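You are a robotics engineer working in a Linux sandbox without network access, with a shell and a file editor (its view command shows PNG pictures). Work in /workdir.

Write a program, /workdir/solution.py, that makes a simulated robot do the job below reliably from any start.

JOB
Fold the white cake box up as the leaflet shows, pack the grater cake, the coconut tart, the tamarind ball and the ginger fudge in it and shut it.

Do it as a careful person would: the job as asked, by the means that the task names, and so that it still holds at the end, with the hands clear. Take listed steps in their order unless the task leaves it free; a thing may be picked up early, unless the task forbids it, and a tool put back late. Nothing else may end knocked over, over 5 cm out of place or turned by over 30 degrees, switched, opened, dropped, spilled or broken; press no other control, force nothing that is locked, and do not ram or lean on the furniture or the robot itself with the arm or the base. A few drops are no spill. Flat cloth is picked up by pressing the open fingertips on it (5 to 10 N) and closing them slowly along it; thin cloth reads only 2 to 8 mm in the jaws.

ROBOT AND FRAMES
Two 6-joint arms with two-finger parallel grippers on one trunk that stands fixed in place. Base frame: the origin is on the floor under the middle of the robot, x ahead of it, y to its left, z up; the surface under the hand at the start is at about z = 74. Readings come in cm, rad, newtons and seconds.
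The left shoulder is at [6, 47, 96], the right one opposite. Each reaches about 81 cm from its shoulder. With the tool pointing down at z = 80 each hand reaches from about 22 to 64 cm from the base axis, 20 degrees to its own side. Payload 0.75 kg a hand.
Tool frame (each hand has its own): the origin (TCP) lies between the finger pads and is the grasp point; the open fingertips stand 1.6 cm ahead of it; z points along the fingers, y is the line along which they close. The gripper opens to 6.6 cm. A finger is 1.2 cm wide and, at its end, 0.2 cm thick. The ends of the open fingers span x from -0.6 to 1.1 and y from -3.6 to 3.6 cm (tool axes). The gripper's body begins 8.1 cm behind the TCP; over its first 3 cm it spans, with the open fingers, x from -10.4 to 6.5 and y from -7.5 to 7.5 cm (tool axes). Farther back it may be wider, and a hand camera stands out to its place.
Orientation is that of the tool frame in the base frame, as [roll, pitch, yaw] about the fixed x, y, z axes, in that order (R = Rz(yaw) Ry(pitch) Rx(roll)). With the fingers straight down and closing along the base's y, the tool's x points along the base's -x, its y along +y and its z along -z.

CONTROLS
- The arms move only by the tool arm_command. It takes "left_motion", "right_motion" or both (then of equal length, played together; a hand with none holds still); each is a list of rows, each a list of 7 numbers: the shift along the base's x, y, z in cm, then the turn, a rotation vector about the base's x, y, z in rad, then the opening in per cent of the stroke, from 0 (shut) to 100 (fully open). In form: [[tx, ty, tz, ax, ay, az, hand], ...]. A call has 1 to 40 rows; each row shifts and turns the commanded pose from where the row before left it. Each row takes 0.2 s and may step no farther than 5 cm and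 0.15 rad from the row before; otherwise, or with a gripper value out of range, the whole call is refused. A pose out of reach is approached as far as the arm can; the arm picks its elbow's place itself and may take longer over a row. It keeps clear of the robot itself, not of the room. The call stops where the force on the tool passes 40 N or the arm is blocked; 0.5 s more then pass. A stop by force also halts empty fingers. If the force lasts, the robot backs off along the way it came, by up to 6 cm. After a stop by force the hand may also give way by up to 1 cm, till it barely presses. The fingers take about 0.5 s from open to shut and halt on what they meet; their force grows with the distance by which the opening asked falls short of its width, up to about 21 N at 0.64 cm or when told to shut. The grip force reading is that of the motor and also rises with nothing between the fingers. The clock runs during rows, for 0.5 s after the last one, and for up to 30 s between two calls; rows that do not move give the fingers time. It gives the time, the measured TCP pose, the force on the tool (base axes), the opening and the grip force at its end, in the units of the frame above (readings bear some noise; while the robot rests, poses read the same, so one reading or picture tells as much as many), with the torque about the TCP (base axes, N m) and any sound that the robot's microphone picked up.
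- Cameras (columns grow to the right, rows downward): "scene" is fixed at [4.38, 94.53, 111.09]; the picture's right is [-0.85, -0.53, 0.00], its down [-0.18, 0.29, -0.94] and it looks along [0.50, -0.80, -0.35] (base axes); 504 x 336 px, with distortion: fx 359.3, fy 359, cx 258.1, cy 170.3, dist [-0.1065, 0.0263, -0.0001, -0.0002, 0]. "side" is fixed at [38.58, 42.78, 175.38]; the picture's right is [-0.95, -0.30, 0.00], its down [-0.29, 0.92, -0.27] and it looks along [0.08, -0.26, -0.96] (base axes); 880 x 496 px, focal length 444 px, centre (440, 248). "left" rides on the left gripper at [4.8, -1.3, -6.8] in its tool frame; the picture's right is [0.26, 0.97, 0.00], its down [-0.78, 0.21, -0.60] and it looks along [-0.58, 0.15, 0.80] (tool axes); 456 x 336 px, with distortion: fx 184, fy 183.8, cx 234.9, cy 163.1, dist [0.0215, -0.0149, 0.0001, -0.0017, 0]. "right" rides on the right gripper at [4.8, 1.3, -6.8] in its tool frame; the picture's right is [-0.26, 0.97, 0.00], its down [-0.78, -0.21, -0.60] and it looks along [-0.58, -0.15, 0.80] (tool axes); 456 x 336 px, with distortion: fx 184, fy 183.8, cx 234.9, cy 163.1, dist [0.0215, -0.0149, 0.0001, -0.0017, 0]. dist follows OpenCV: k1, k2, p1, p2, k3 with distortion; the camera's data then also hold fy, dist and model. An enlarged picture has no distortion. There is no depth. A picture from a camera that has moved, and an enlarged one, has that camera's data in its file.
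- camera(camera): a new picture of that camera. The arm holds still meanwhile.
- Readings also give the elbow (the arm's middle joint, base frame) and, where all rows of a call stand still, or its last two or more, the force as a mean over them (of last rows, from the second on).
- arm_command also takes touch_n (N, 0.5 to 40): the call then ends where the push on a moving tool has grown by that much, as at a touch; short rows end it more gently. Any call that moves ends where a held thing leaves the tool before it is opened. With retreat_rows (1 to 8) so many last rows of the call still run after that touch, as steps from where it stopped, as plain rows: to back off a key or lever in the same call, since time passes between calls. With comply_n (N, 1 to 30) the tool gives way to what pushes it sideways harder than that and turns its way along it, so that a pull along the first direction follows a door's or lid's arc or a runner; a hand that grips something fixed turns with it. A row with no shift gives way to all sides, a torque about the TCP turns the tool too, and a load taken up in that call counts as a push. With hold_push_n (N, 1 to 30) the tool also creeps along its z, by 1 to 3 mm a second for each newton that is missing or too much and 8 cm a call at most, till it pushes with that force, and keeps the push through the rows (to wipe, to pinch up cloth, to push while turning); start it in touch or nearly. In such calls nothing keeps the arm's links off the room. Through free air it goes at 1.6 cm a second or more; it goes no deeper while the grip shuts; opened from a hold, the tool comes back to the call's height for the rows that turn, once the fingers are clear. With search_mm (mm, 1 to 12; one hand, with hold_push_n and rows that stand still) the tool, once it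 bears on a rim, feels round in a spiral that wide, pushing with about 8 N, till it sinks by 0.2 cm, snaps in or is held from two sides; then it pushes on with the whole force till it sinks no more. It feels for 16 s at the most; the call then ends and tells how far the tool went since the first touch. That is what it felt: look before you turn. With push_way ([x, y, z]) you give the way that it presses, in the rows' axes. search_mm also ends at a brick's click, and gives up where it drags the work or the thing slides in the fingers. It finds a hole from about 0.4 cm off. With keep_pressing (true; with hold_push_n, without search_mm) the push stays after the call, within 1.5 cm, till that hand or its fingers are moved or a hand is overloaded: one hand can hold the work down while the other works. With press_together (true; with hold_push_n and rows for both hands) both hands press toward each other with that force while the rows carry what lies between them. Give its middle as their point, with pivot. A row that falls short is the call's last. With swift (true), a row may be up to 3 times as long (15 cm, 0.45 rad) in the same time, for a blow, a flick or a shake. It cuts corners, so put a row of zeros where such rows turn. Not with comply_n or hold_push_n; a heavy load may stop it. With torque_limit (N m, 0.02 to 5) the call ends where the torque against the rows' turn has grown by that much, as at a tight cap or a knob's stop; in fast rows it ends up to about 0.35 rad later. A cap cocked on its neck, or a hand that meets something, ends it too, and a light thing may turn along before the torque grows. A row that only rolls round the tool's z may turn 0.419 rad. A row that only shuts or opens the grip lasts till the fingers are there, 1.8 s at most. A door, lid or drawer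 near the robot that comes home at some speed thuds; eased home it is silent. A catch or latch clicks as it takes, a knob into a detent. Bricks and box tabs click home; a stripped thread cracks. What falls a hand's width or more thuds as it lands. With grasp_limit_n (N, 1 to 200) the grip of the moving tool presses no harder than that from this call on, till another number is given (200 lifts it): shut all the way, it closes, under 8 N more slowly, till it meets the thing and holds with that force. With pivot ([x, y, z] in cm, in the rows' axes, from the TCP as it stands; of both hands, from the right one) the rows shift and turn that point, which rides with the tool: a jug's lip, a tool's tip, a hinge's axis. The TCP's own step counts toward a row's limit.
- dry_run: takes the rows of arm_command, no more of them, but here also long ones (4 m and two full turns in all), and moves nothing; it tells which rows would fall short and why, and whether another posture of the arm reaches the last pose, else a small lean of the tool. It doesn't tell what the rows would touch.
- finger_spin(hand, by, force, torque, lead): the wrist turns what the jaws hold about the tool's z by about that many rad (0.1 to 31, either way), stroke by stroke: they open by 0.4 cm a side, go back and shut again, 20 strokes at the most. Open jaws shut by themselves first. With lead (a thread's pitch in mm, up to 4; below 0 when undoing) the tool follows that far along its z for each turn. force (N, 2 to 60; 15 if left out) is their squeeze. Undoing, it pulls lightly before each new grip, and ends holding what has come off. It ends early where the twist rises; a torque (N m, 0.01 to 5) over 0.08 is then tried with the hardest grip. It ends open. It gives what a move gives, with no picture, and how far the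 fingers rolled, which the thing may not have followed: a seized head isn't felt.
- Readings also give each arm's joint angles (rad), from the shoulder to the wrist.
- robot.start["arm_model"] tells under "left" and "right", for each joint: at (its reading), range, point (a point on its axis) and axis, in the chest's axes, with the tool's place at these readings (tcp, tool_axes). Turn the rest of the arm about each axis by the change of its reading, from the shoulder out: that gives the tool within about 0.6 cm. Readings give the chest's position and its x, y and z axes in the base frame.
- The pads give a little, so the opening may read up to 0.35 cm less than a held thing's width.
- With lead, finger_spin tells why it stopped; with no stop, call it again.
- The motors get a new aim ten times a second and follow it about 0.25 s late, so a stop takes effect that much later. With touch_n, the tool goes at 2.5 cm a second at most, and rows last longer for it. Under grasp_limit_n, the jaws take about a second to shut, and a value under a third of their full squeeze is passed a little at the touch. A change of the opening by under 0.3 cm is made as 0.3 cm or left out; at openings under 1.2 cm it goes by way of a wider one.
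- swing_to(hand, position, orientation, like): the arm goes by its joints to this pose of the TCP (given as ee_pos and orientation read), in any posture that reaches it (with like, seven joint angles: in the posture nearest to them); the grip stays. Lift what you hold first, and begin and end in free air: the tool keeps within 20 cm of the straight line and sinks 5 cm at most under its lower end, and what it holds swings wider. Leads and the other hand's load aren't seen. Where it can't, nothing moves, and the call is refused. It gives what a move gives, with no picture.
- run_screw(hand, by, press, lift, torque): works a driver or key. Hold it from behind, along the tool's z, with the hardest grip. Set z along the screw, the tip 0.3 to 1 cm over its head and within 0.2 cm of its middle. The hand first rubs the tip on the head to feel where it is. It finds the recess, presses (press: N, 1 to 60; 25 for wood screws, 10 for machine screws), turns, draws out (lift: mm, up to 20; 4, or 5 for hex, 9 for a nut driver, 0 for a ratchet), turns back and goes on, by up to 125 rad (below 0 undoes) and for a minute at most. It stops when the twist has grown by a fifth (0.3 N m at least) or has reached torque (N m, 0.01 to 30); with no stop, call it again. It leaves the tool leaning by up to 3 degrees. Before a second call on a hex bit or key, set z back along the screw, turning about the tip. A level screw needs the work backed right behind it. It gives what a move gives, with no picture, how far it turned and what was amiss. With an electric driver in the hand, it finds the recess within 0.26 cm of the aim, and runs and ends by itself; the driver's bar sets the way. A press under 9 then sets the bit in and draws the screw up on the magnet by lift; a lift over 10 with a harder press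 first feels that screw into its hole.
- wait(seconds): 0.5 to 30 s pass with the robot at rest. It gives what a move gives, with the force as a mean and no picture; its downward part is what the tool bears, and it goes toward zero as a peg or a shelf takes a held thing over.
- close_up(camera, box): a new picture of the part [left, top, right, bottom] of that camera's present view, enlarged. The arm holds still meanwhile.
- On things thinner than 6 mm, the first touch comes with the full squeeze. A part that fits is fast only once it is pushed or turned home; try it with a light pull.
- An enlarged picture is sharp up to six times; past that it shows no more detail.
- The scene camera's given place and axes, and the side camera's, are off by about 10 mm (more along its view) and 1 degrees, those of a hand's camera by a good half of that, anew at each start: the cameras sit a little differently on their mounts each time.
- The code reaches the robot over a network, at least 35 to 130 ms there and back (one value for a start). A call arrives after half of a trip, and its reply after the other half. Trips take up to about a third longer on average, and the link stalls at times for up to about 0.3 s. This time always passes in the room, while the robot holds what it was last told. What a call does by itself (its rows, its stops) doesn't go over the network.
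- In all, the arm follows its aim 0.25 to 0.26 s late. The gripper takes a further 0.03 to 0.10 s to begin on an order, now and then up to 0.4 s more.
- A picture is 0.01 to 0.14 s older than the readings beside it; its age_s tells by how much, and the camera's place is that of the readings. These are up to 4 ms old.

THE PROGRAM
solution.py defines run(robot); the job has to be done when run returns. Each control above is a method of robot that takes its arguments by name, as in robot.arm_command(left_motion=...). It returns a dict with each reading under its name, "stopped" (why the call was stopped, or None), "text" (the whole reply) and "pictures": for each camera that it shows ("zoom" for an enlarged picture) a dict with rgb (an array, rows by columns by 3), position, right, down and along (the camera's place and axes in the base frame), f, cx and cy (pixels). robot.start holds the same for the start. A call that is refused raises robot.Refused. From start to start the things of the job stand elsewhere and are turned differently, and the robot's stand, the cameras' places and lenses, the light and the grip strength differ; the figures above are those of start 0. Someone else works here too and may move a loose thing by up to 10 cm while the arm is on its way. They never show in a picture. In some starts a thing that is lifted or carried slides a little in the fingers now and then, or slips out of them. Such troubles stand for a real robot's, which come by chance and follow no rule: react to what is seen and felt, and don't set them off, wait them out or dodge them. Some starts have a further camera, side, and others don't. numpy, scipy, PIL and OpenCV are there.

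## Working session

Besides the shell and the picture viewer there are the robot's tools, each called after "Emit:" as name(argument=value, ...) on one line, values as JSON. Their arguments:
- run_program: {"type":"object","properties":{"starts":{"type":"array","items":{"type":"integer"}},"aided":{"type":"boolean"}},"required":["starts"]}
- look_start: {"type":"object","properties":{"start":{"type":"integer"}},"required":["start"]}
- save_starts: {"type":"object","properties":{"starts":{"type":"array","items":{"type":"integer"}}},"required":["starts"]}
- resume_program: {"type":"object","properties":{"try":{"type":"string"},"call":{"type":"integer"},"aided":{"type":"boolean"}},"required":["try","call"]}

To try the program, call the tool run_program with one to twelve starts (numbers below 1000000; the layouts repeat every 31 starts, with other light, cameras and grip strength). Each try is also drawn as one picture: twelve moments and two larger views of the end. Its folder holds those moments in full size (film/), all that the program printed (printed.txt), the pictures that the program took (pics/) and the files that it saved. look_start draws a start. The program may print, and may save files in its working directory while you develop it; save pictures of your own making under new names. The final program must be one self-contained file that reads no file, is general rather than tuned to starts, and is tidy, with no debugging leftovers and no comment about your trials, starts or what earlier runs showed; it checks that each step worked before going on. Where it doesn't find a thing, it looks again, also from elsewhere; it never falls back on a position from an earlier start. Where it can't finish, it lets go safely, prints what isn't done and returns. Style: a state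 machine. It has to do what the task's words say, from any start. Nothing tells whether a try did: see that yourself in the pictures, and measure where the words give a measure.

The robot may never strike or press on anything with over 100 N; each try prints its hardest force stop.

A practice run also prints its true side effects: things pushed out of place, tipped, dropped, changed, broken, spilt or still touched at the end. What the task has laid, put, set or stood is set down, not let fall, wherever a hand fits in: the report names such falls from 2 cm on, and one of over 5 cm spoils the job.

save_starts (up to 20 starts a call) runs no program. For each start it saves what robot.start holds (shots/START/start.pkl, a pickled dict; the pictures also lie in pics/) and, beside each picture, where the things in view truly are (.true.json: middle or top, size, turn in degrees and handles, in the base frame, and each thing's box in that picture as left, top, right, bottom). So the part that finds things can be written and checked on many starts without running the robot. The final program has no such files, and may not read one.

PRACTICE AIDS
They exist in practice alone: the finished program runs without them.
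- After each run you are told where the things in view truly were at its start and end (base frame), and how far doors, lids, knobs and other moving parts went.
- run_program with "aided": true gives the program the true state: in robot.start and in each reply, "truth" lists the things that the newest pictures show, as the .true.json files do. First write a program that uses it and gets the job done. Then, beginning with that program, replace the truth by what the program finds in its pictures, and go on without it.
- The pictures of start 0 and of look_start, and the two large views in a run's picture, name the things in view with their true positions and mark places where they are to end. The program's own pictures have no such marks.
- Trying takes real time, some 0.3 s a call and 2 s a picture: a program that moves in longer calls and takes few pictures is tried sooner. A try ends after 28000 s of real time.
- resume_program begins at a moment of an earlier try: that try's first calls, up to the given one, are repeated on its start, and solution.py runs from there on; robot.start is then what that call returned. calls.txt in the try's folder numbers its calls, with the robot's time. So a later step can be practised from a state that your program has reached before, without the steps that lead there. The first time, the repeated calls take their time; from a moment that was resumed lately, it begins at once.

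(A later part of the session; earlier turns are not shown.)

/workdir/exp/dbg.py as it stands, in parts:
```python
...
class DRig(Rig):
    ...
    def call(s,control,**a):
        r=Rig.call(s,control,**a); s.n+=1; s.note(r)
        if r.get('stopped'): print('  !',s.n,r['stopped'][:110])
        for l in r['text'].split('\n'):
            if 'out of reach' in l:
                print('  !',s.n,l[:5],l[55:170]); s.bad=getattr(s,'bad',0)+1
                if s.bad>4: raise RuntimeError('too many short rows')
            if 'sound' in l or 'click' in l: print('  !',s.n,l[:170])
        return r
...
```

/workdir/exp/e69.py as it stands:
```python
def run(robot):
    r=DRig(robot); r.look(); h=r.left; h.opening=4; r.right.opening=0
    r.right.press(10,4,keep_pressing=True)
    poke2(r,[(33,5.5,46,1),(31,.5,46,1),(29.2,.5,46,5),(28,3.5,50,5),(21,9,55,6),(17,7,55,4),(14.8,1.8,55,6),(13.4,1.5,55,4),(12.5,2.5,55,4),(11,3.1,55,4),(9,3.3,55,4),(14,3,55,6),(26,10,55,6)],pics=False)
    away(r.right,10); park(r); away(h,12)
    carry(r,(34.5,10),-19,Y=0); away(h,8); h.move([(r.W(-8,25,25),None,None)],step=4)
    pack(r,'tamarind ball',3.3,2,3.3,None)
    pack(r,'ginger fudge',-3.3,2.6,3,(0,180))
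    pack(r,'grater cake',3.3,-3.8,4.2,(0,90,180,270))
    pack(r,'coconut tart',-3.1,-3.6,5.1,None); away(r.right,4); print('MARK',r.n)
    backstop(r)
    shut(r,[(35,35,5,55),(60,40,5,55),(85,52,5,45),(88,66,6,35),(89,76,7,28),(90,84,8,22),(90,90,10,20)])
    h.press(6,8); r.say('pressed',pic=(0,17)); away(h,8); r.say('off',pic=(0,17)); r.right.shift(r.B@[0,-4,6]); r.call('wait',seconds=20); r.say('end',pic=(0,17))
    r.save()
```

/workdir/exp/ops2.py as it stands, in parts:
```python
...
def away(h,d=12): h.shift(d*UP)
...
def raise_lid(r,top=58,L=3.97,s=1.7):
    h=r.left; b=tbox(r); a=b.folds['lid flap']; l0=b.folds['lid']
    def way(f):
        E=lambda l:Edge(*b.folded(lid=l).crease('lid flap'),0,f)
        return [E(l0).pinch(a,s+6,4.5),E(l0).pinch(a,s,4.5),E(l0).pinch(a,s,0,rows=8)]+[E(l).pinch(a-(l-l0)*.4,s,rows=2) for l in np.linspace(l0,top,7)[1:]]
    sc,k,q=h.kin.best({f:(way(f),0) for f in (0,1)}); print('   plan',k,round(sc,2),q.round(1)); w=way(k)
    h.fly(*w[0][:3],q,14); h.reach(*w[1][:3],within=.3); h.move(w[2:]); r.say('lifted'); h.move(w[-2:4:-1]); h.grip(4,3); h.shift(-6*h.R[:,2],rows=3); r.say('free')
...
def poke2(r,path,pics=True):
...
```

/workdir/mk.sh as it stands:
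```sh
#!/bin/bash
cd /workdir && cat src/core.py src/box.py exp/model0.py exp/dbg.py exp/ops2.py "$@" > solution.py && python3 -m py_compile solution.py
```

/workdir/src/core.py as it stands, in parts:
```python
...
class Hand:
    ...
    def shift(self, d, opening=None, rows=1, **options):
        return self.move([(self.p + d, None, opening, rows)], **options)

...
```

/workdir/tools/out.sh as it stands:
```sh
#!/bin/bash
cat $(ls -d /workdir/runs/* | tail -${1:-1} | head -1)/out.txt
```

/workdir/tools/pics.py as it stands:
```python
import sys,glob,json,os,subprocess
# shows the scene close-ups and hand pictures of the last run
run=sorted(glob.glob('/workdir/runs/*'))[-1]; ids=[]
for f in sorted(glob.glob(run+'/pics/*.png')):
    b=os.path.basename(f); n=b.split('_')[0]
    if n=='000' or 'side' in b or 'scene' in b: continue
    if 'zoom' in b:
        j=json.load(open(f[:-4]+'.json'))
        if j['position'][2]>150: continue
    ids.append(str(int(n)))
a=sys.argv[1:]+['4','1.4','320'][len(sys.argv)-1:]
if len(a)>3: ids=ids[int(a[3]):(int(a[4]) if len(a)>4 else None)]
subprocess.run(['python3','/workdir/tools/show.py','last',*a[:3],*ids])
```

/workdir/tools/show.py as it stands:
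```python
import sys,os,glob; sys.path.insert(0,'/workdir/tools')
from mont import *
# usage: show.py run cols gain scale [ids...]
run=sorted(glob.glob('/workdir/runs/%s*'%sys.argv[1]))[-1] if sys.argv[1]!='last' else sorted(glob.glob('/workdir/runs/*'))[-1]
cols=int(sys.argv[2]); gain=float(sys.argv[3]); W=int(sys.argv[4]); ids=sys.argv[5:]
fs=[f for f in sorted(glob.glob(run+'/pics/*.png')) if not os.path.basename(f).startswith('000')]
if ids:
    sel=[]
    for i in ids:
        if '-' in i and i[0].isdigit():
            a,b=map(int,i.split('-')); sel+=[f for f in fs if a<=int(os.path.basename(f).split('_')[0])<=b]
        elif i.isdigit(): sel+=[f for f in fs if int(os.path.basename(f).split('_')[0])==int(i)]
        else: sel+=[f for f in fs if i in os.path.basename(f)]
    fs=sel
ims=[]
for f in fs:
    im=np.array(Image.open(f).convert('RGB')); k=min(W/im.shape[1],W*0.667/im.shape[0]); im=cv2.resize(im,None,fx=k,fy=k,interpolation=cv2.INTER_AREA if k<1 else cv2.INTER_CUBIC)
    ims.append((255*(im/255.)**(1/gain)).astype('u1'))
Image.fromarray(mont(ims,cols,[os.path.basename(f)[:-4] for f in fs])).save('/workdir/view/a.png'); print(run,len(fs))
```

```bash
cd /workdir; sed -i "s/if r.get('stopped'): print('  !',s.n,r\['stopped'\]\[:110\])/if r.get('stopped'):\n            print('  !',s.n,r['stopped'][:110]); s.hits=getattr(s,'hits',0)+('force on the tool' in r['stopped'])\n            if s.hits>1: s.say('abort',pic=(5,20)); raise RuntimeError('force stops')/" exp/dbg.py
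sed -i 's/a-(l-l0)\*.4/a+(l-l0)*.1/' exp/ops2.py
python3 - <<'E'
s=open('/workdir/exp/e69.py').read()
s=s.replace("poke2(r,[(33,5.5,46,1),(31,.5,46,1),(29.2,.5,46,5),(28,3.5,50,5),(21,9,55,6),(17,7,55,4)","r.T.setdefault('lid flap',{'now':100}); r.T.setdefault('lid',{'now':4}); raise_lid(r); away(h,4); h.shift(r.B@[0,10,0])\n    poke2(r,[(35,7,55,1),(32,2.3,55,1),(27,2.3,55,4),(24,4.2,55,4),(20.5,7,55,4),(17,6.5,55,4)")
open('/workdir/exp/e69.py','w').write(s)
E
./mk.sh exp/e69.py
```

```text
(no output)
```

Emit:
resume_program(try="095_start0", call=551, aided=true)

```text
start 0: the program ran to its end; ended at 1119 s after 130 calls; force stops 1, the hardest at 44 N; side effects: none; picture: runs/097_start0/film.png
truly, at the start (base frame, cm): white cake box middle [41.0, 19.8, 74.1], turned 17.0 degrees; grater cake middle [45.0, -8.2, 75.5], turned -69.0 degrees; white cake box inside top [41.0, 19.9, 74.3], turned 17.0 degrees; coconut tart middle [47.3, -15.9, 75.4], turned -73.0 degrees; tamarind ball middle [53.0, -5.7, 75.7], turned -73.0 degrees; ginger fudge middle [55.4, -13.4, 75.4], turned 7.0 degrees; white cake box left side middle [30.9, 16.7, 74.1], turned to 0.0 degrees (shut 90.0, open 0.0); white cake box left front ear middle [34.1, 5.9, 74.1], turned to -0.0 degrees (shut 90.0, open 0.0); white cake box front wall middle [44.2, 9.1, 74.1], turned to -0.0 degrees (shut 90.0, open 0.0); white cake box wall top middle [45.0, 6.4, 74.1], turned to -0.0 degrees (shut 90.0, open 0.0); white cake box left back ear middle [27.7, 27.3, 74.1], turned to 0.0 degrees (shut 90.0, open 0.0); cooling tray middle [50.2, -10.8, 74.6], turned -73.0 degrees; white cake box inner wall middle [45.8, 3.8, 74.1], turned to 0.0 degrees (shut 90.0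, open 0.0); white cake box back wall middle [37.9, 30.4, 74.1], turned to -0.0 degrees (shut 90.0, open 0.0); white cake box right side middle [51.2, 22.8, 74.1], turned to 0.0 degrees (shut 90.0, open 0.0); white cake box right front ear middle [54.4, 12.0, 74.1], turned to -0.0 degrees (shut 90.0, open 0.0)
truly, at the end (base frame, cm): white cake box middle [35.2, 10.4, 74.1], turned -13.0 degrees; grater cake middle [37.8, 5.5, 75.4], turned -104.0 degrees; white cake box inside top [35.2, 10.6, 74.3], turned -13.0 degrees; coconut tart middle [31.9, 7.1, 75.3], turned -71.0 degrees; tamarind ball middle [39.2, 11.4, 75.6], turned -69.0 degrees; ginger fudge middle [33.1, 12.6, 75.3], turned 79.0 degrees; white cake box wall top middle [33.3, 2.3, 79.1], turned to 82.0 degrees (shut 90.0, open 0.0); white cake box front wall middle [33.2, 2.0, 76.6], turned to 89.5 degrees (shut 90.0, open 0.0); white cake box inner wall middle [33.4, 2.7, 76.7], turned to 97.1 degrees (shut 90.0, open 0.0); white cake box lid flap middle [37.4, 20.3, 91.5], turned to 100.1 degrees (shut 90.0, open 0.0); white cake box right lid wing middle [44.6, 19.4, 84.1], turned to 103.5 degrees (shut 90.0, open 0.0); white cake box lid middle [38.0, 22.8, 83.9], turned to 75.4 degrees (shut 90.0, open 0.0); white cake box left lid wing middle [30.3, 22.6, 84.1], turned to 98.1 degrees (shut 90.0, open 0.0); white cake box right side middle [43.2, 8.6, 76.6], turned to 88.7 degrees (shut 90.0, open 0.0); white cake box left side middle [27.2, 12.2, 76.6], turned to 88.7 degrees (shut 90.0, open 0.0); white cake box right back ear middle [42.3, 16.7, 76.7], turned to 102.7 degrees (shut 90.0, open 0.0)
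truly, parts that move: white cake box left side turns from 90 (shut) to 0 (open) degrees: 0 at the start, 0 to 89 on the way, 88.7 at the end; white cake box left front ear turns from 90 (shut) to 0 (open) degrees: -0 at the start, -0 to 90.9 on the way, 90.6 at the end; white cake box front wall turns from 90 (shut) to 0 (open) degrees: -0 at the start, -0 to 90.5 on the way, 89.5 at the end; white cake box wall top turns from 90 (shut) to 0 (open) degrees: -0 at the start, -0 to 84.3 on the way, 82 at the end; white cake box left back ear turns from 90 (shut) to 0 (open) degrees: 0 at the start, 0 to 171.5 on the way, 102.9 at the end; white cake box inner wall turns from 90 (shut) to 0 (open) degrees: 0 at the start, 0 to 97.1 on the way, 97.1 at the end; white cake box back wall turns from 90 (shut) to 0 (open) degrees: -0 at the start, -1.4 to 31.4 on the way, 26.9 at the end; white cake box right side turns from 90 (shut) to 0 (open) degrees: 0 at the start, 0 to 90.6 on the way, 88.7 at the end
```

```bash
cd /workdir; tools/out.sh | grep -v "name':" | cut -c1-150 | grep -v "^   *\(beta\|pack\|grip\|\[\)" | grep -v " down \| set "; python3 tools/pics.py 5 1.2 280
```

```text
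   plan 1 0.25 [ 0.3  0.4  1.8 -0.3  0.9  0.2]
8 lifted l w0.2 tip [ 0.5 21.5 14.3] F [-10   9   5] [39.6, 14.3, 74.1] -15 0 Lfear=90 Llidwing=98 Lside=89 Rlidwing=104 Rside=91 fwall=89 innerwall=9
12 free l w4.0 tip [ 0.  22.1 13.5] F [-1  1 -6] [39.6, 14.4, 74.2] -15 0 Lbear=94 Rbear=87 lid=16 lidflap=100
   plan (0, 0) 0.12 [-0.4  0.9  1.4  0.7  1.6  2.3]
20 poke (27, 2.3, 55, 4) l w0.0 tip [-0.1 27.3  2.4] F [10  7 -7] [39.6, 14.3, 74.2] -15 0 lid=19
22 poke (24, 4.2, 55, 4) l w0.0 tip [-0.  24.1  4.1] F [11  6 -6] [39.6, 14.3, 74.2] -15 0 lid=30
24 poke (20.5, 7, 55, 4) l w0.0 tip [ 0.  20.8  7.1] F [11  5 -7] [39.6, 14.3, 74.2] -15 0 lid=42
26 poke (17, 6.5, 55, 4) l w0.0 tip [-0.  17.2  6.4] F [11  5 -7] [39.6, 14.3, 74.2] -15 1 lid=47
28 poke (14.8, 1.8, 55, 6) l w0.0 tip [ 1.  16.7  4.5] F [-15  16  33] [39.7, 14.1, 74.1] -16 0 lid=60
  ! 29 stopped in row 2 (left hand): the force on the tool passed its limit at 44 N (the readings are from after the 
30 poke (13.4, 1.5, 55, 4) l w0.0 tip [ 1.1 16.7  4.4] F [2 1 0] [39.7, 14.1, 74.1] -16 0 
32 poke (12.5, 2.5, 55, 4) l w0.0 tip [-0.2 13.3  2.4] F [4 6 3] [39.6, 14.1, 74.1] -16 0 bwall=12 lid=74
34 poke (11, 3.1, 55, 4) l w0.0 tip [-0.1 12.3  3.3] F [10 14 -2] [39.7, 14.0, 74.1] -16 0 Lbear=103 Rbear=98 bwall=16 lid=92
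36 poke (9, 3.3, 55, 4) l w0.1 tip [-0.  10.5  3.7] F [ 4 21  6] [39.7, 13.9, 74.1] -17 0 Rbear=158 bwall=31 lid=111
38 poke (14, 3, 55, 6) l w0.0 tip [-1.2 12.1  2.6] F [-8  0  6] [39.6, 14.0, 74.1] -16 0 Lbear=129 Rbear=119 bwall=6 lid=108
40 poke (26, 10, 55, 6) l w0.0 tip [-0.6 26.   9.6] F [-2 -2 -7] [39.6, 14.1, 74.1] -16 0 Lbear=94 Rbear=91 lid=57 lidflap=98
   carry 0 0.04
51 carried l w3.0 tip [-8.3  0.   9. ] F [-1  2 -7] [34.7, 10.3, 74.1] -16 0 bwall=10 lid=54
MARK 94
   stop 0 0.11
98 backstop r w6.6 tip [-0.1 -9.2  3.6] F [ -2 -10   6] [35.4, 10.4, 74.1] -13 0 
   plan (0, 1) 0.25 [-0.2  0.4  1.9  0.9  1.4 -0.8]
103 shut (60, 40, 5, 55) l w0.0 tip [ 0.2 10.4  9.4] F [-3  2 -5] [35.5, 10.5, 74.1] -13 0 Rbear=96 bwall=18 lid=90
107 shut (85, 52, 5, 45) l w0.0 tip [0.2 5.5 8.6] F [-2  3 -6] [35.3, 10.6, 74.1] -12 0 Llidwing=104 Rbear=156 Rlidwing=110 bwall=28 lid=110
110 shut (88, 66, 6, 35) l w0.0 tip [0.2 3.4 7.9] F [-2  3 -4] [35.3, 10.6, 74.1] -12 0 Rbear=164 lid=121
113 shut (89, 76, 7, 28) l w0.0 tip [0.2 1.9 7.3] F [-8  5  4] [35.3, 10.6, 74.1] -13 0 Rbear=170 Rside=89 lid=127
116 shut (90, 84, 8, 22) l w0.0 tip [0.4 1.  6.4] F [-11  11   6] [35.3, 10.6, 74.1] -13 0 Llidwing=114 Rbear=172 Rlidwing=114
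119 shut (90, 90, 10, 20) l w0.0 tip [ 0.9 -0.3  6.4] F [-14  26  21] [35.6, 10.2, 74.1] -13 0 Llidwing=120 Rlidwing=121
122 pressed l w0.0 tip [ 0.7 -1.1  6.5] F [-2  9  9] [35.4, 10.2, 74.1] -13 0 Llidwing=122 innerwall=97 lid=124 walltop=82
125 off l w0.0 tip [ 0.  -1.8 13.6] F [-1  1 -6] [35.2, 10.4, 74.1] -13 0 Lbear=105 Llidwing=98 Rbear=104 Rlidwing=104 lid=76
129 end l w0.0 tip [ 0.2 -2.  14.3] F [ 2 -2 -2] [35.2, 10.4, 74.1] -13 0 Lbear=103
/workdir/runs/097_start0 9
```

View /workdir/view/a.png

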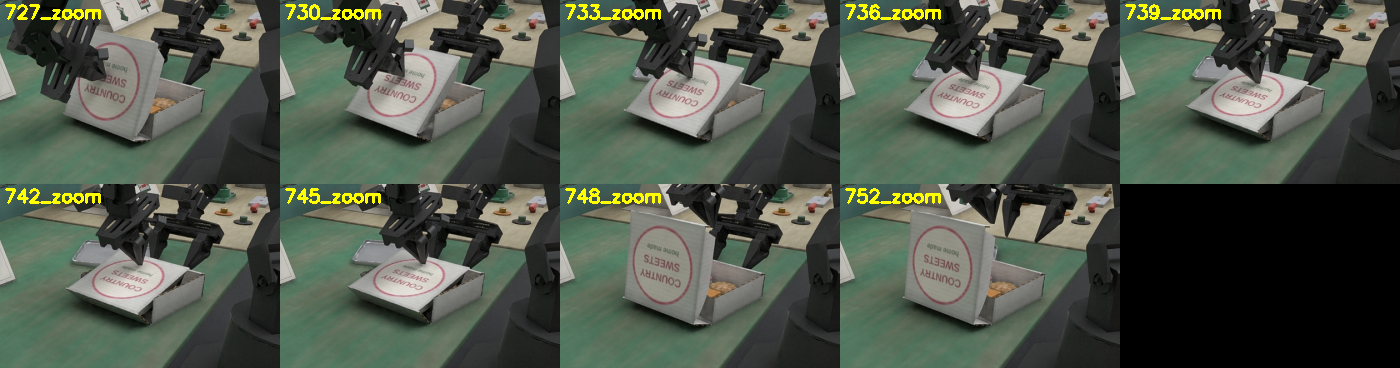

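```bash
cd /workdir && ls && cat src/core.py && cat src/box.py
```

```text
__pycache__
exp
mk.sh
pics
runs
shots
solution.py
src
start0
tools
view
import numpy as np
import cv2
from scipy.spatial.transform import Rotation

TABLE = 74.0
UP = np.array([0., 0., 1.])
STROKE = 6.6
TIP = 1.6
FLIP = np.diag([-1., -1., 1.])


# ---------------------------------------------------------------- geometry

def unit(v):
    v = np.asarray(v, float)
    return v / np.linalg.norm(v)


def spin(v):
    """Rotation matrix of a rotation vector."""
    return cv2.Rodrigues(np.asarray(v, float))[0]


def rotvec(R):
    return Rotation.from_matrix(R).as_rotvec()


def yawed(degrees):
    return spin([0, 0, np.radians(degrees)])


def frame(z, y):
    """Tool axes with the fingers along z that close along y."""
    z = unit(z)
    y = unit(y - z * (z @ y))
    return np.array([np.cross(y, z), y, z]).T


# ---------------------------------------------------------------- arms

class Kinematics:
    """Closed-form model of one arm, used to choose postures that keep off the joints' ends."""
    JOINTS = [0, 1, 3, 4, 5, 6]
    FRICTION = np.array([.003, .0175, .009, .004, .005, .004])
    HULL = np.array([[0, 7.5, -8.1], [0, -7.5, -8.1], [0, 7.5, -11], [0, -7.5, -11], [-10.4, 2, -8.1],
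                     [-10.4, -2, -8.1], [6.5, 2.5, -6.5], [6.5, -2.5, -6.5], [0, 0, -20]])

    def __init__(self, model, chest):
        self.at = np.array(model['at'])[self.JOINTS]
        self.low, self.high = np.array(model['range'])[self.JOINTS].T
        self.axes = np.array([unit(a) for a in np.array(model['axis'])[self.JOINTS]])
        self.points = np.array(model['point'])[self.JOINTS] + chest
        self.shoulder, elbow, wrist = self.points[[1, 2, 4]]
        u, _, v = np.linalg.svd(np.array(model['tool_axes']).T)
        self.tool = u @ v
        self.offset = self.tool.T @ (np.array(model['tcp']) + chest - wrist)
        self.upper, self.fore = np.linalg.norm(elbow - self.shoulder), np.linalg.norm(wrist - elbow)
        self.zero = self.arm_angles(wrist)
        self.wrist_axes = frame(self.axes[3], self.axes[4])
        self.straight = self.tool.T @ spin(self.axes[4] * self.at[4]) @ self.wrist_axes

    def arm_angles(self, wrist):
        d = wrist - self.shoulder
        n, a, b = np.linalg.norm(d), self.upper, self.fore
        lift = np.arccos(np.clip((a * a + n * n - b * b) / (2 * a * n), -1, 1))
        bend = np.arccos(np.clip((a * a + b * b - n * n) / (2 * a * b), -1, 1))
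        return np.array([np.arctan2(d[1], d[0]) * self.axes[0, 2], -np.arcsin(d[2] / n) - lift, -bend])

    def orientation(self, q):
        R = np.eye(3)
        for axis, angle in zip(self.axes, q - self.at):
            R = R @ spin(axis * angle)
        return R @ self.tool

    def lag(self, q, p, sense):
        """Shift and turn by which friction keeps the tool at p behind its command when the joints move so."""
        R, origin, shift, turn = np.eye(3), np.zeros(3), np.zeros(3), np.zeros(3)
        joints = []
        for axis, point, angle in zip(self.axes, self.points, q - self.at):
            joints.append((R @ axis, R @ point + origin))
            R = R @ spin(axis * angle)
            origin = joints[-1][1] - R @ point
        friction = self.FRICTION * [1, np.linalg.norm((joints[4][1] - self.shoulder)[:2]) / 45, 1, 1, 1, 1]
        for (axis, point), angle in zip(joints, friction * sense):
            shift, turn = shift + angle * np.cross(axis, p - point), turn + angle * axis
        return shift, turn

    def postures(self, p, R, near):
        """Both wrist solutions for a pose, the one nearer to the joints `near` first."""
        d = self.arm_angles(p - R @ self.offset) - self.zero
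        A = spin(self.axes[0] * d[0]) @ spin(self.axes[1] * d[1]) @ spin(self.axes[2] * d[2])
        M = self.wrist_axes.T @ A.T @ R @ self.straight
        a, b, c = np.arctan2(M[1, 2], M[0, 2]), np.arccos(np.clip(M[2, 2], -1, 1)), np.arctan2(M[2, 1], -M[2, 0])
        found = []
        for w in ((a, b, c), (a + np.pi, -b, c + np.pi)):
            q = np.r_[self.at[:3] + d, self.at[3] + w[0], w[1], self.at[5] + w[2]]
            q[[3, 5]] += 2 * np.pi * np.round((near - q)[[3, 5]] / (2 * np.pi))
            found.append(q)
        return sorted(found, key=lambda q: np.abs(q - near).sum())

    def margin(self, q, p, R):
        """Room (about rad) to the joints' ends, the wrist's dead point, the table and the robot's stand."""
        hull = p + self.HULL @ R.T
        stretch = self.upper + self.fore - np.linalg.norm(p - R @ self.offset - self.shoulder)
        stand = np.maximum(hull[:, 0] - 19, hull[:, 2] - 86).min()
        return min((q - self.low).min(), (self.high - q).min(), stretch / 3, abs(q[4]) - .12,
                   (hull[:, 2].min() - TABLE) / 8, stand / 8)

    def follow(self, q, way):
        """Joints at the end of straight moves through the poses, and the least margin on the way."""
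        worst = np.inf
        for (p, R, *_), (P, Q, *_) in zip([way[0]] + way[:-1], way):
            turn = rotvec(Q @ R.T)
            n = int(max(np.linalg.norm(P - p) / 5, np.linalg.norm(turn) / .2)) + 1
            for k in range(1, n + 1):
                pose = p + (P - p) * k / n, spin(turn * k / n) @ R
                q = self.postures(*pose, q)[0]
                worst = min(worst, self.margin(q, *pose))
        return q, worst

    def best(self, ways):
        """Of {key: (way, cost)}, the one with most room: (score, key, first joints)."""
        found = []
        for key, (way, cost) in ways.items():
            q = max(self.postures(*way[0][:2], np.zeros(6)), key=lambda q: q[4])
            found.append((min(self.follow(q, way)[1], .25) - cost, key, q))
        return max(found, key=lambda f: f[0])


class Hand:
    """One arm: its readings, the opening last asked of it and the way in which each joint last moved."""

    def __init__(self, rig, name, start):
        self.rig, self.name = rig, name
        self.kin = Kinematics(start['arm_model'][name], np.array(start['chest position']))
        self.opening, self.sense = min(STROKE, self.width), np.zeros(6)

    p = property(lambda self: np.array(self.rig.now[self.name + '_ee_pos'], float))
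    R = property(lambda self: Rotation.from_euler('xyz', self.rig.now[self.name + '_orientation']).as_matrix())
    q = property(lambda self: np.array(self.rig.now[self.name + '_joint angles'])[Kinematics.JOINTS])
    tip = property(lambda self: self.p + TIP * self.R[:, 2])
    width = property(lambda self: self.rig.now[self.name + '_width'])
    force = property(lambda self: np.array(self.rig.now[self.name + '_ft_force']))

    def poses(self, way, step):
        """Short steps from here through waypoints (position, orientation, opening[, least rows]); None keeps a value."""
        p, R, w = self.p, self.R, self.opening
        yield p, R, w
        for P, Q, W, *least in way:
            P, Q, W = (p if P is None else P), (R if Q is None else Q), (w if W is None else W)
            turn = rotvec(Q @ R.T)
            n = int(max(np.ceil(np.linalg.norm(P - p) / step), np.ceil(np.linalg.norm(turn) / .13), 1, *least))
            for k in np.arange(1, n + 1) / n:
                yield p + (P - p) * k, spin(turn * k) @ R, w + (W - w) * k
            p, R, w = P, Q, W

    def rows(self, way, step):
        """Rows for a way, each ahead of the wanted pose by what the joints' friction takes."""
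        rows, q, last = [], self.q, None
        for p, R, w in self.poses(way, step):
            q, before = self.kin.postures(p, R, q)[0], q
            if last:
                self.sense = np.clip(self.sense + (q - before) / .0015, -1, 1)
            shift, turn = self.kin.lag(q, p, self.sense)
            aim = p + shift, spin(turn) @ R
            if last:
                shift, turn = aim[0] - last[0], rotvec(aim[1] @ last[1].T)
                n = int(max(np.linalg.norm(shift) / 4.9, np.linalg.norm(turn) / .149)) + 1
                rows += [[float(x) for x in (*shift / n, *turn / n, np.clip(w / STROKE * 100, 0, 100))]] * n
            last, self.opening = aim, w
        return rows

    def move(self, way, **options):
        return self.rig.move({self: way}, **options)

    def shift(self, d, opening=None, rows=1, **options):
        return self.move([(self.p + d, None, opening, rows)], **options)

    def grip(self, opening, rows=4, **options):
        return self.move([(None, None, opening, rows)], **options)

    def press(self, force, rows=8, way=-UP, **options):
        return self.move([(None, None, None, rows)], hold_push_n=force, push_way=[float(x) for x in way], **options)

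    def reach(self, p, R, opening=None, within=.2):
        """Go to a pose through free air, and trim till the reading agrees."""
        for _ in range(3):
            if np.linalg.norm(p - self.p) < within and np.linalg.norm(rotvec(R @ self.R.T)) < within / 6:
                break
            if not self.move([(p, R, opening, 2)]):
                return False
        return True

    def fly(self, p, R, opening, q, height):
        """Rise to a height over the table, cross to above p with the wrist turning toward the joints q, and sink."""
        start, q0 = self.p, self.q
        a, b = (np.r_[x[:2], max(x[2], TABLE + height)] for x in (start, p))
        n = int(np.abs(q - q0).max() / .5) + 1
        way = [(a, self.R, None)] if a[2] > start[2] + .5 else []
        way += [(a + (b - a) * k / n, self.kin.orientation(q0 + (q - q0) * k / n), opening) for k in range(1, n)]
        return self.move(way + [(b, R, opening), (p, R, opening)], step=3.5)


class Rig:
    """The robot with its latest readings."""

    def __init__(self, robot, start):
        self.robot, self.now = robot, dict(robot.start)
        self.left, self.right = Hand(self, 'left', start), Hand(self, 'right', start)

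    def call(self, control, **arguments):
        reply = getattr(self.robot, control)(**arguments)
        self.now.update(reply)
        return reply

    def move(self, ways, step=2., **options):
        """Play the hands' ways together; False if the call was stopped or fell short."""
        rows = {hand: hand.rows(way, step) for hand, way in ways.items()}
        before = {hand: hand.q for hand in ways}
        n = max(map(len, rows.values()))
        for own in rows.values():
            own += [[0.] * 6 + own[-1][6:]] * (n - len(own))
        for k in range(0, n, 40):
            reply = self.call('arm_command', **{h.name + '_motion': r[k:k + 40] for h, r in rows.items()}, **options)
            done = not reply['stopped'] and 'out of reach' not in reply['text']
            if not done:
                break
        if not done or 'hold_push_n' in options:
            for hand, q in before.items():
                hand.sense = np.clip(hand.sense + (hand.q - q) / .003, -1, 1) * done
        return done


# ---------------------------------------------------------------- the box

CARD = .3


def mirrored(half):
    return half + [(-x, y) for x, y in half[::-1]]


def blank():
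    """The flat blank, cm: name -> (parent, point on the crease, way out from it, outline). Y runs toward the lid."""
    panels = {
        'base': (None, (0, 0), (0, 1), mirrored([(8.15, -8.65), (8.15, 8.65)])),
        'front wall': ('base', (0, -8.65), (0, -1), mirrored([(8.25, -13.56), (8.25, -8.65)])),
        'wall top': ('front wall', (0, -13.56), (0, -1), mirrored([(7.85, -14.24), (7.85, -13.56)])),
        'inner wall': ('wall top', (0, -14.24), (0, -1), mirrored([(7.55, -18.87), (7.55, -14.24)])),
        'back wall': ('base', (0, 8.65), (0, 1), mirrored([(8.12, 8.65), (8.12, 13.59)])),
        'lid': ('back wall', (0, 13.59), (0, 1), mirrored([(7.72, 13.59), (7.72, 29.86)])),
        'lid flap': ('lid', (0, 29.86), (0, 1), mirrored([(7.25, 29.86), (6.05, 33.83)]))}
    for side, s in (('left ', -1), ('right ', 1)):
        for name, parent, crease, out, outline in (
                ('side', 'base', (8.15, 0), (1, 0), [(8.15, -8.35), (13.05, -8.35), (13.05, 8.35), (8.15, 8.35)]),
                ('front ear', side + 'side', (8.15, -8.33), (0, -1),
                 [(8.44, -14.27), (11.8, -14.27), (12.8, -12.3), (12.8, -8.33), (8.44, -8.33)]),
                ('back ear', side + 'side', (8.15, 8.33), (0, 1),
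                 [(8.44, 8.33), (12.8, 8.33), (12.8, 11.94), (11.8, 13.92), (8.44, 13.92)]),
                ('lid wing', 'lid', (7.66, 0), (1, 0), [(7.66, 14.2), (9.3, 14.85), (10.15, 15.8), (10.9, 17.1),
                                                        (11.76, 18.66), (11.76, 27.5), (7.66, 29.05)])):
            panels[side + name] = (parent, (s * crease[0], crease[1]), (s * out[0], out[1]),
                                   [(s * x, y) for x, y in outline[::s]])
    return panels


PANELS = blank()


class Box:
    """Where the box stands (middle of the base's underside, axes) and how far each crease is folded, in degrees."""

    def __init__(self, origin, axes, folds=()):
        self.origin, self.axes = np.array(origin, float), axes
        self.folds = {**dict.fromkeys(PANELS, 0.), **dict(folds)}

    yaw = property(lambda self: np.degrees(np.arctan2(self.axes[1, 0], self.axes[0, 0])))

    def folded(self, **folds):
        return Box(self.origin, self.axes, {**self.folds, **{k.replace('_', ' '): v for k, v in folds.items()}})

    def placement(self, name):
        """Turn and shift that take a panel from the flat blank to where it is."""
        parent, crease, out, _ = PANELS[name]
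        if parent is None:
            return self.axes, self.origin
        R, t = self.placement(parent)
        turn, crease = spin(np.radians(self.folds[name]) * np.array([out[1], -out[0], 0.])), np.r_[crease, CARD / 2]
        return R @ turn, t + R @ (crease - turn @ crease)

    def at(self, x, y, z=0., on='base'):
        R, t = self.placement(on)
        return t + R @ [x, y, z]

    def crease(self, name, along=0.):
        """A point under a crease, and axes in which the unfolded panel lies toward -x."""
        parent, (x, y), (u, v), _ = PANELS[name]
        R, t = self.placement(parent)
        return t + R @ [x + along * abs(v), y + along * abs(u), 0], R @ np.array([[-u, v, 0], [-v, -u, 0], [0, 0, 1.]])
```

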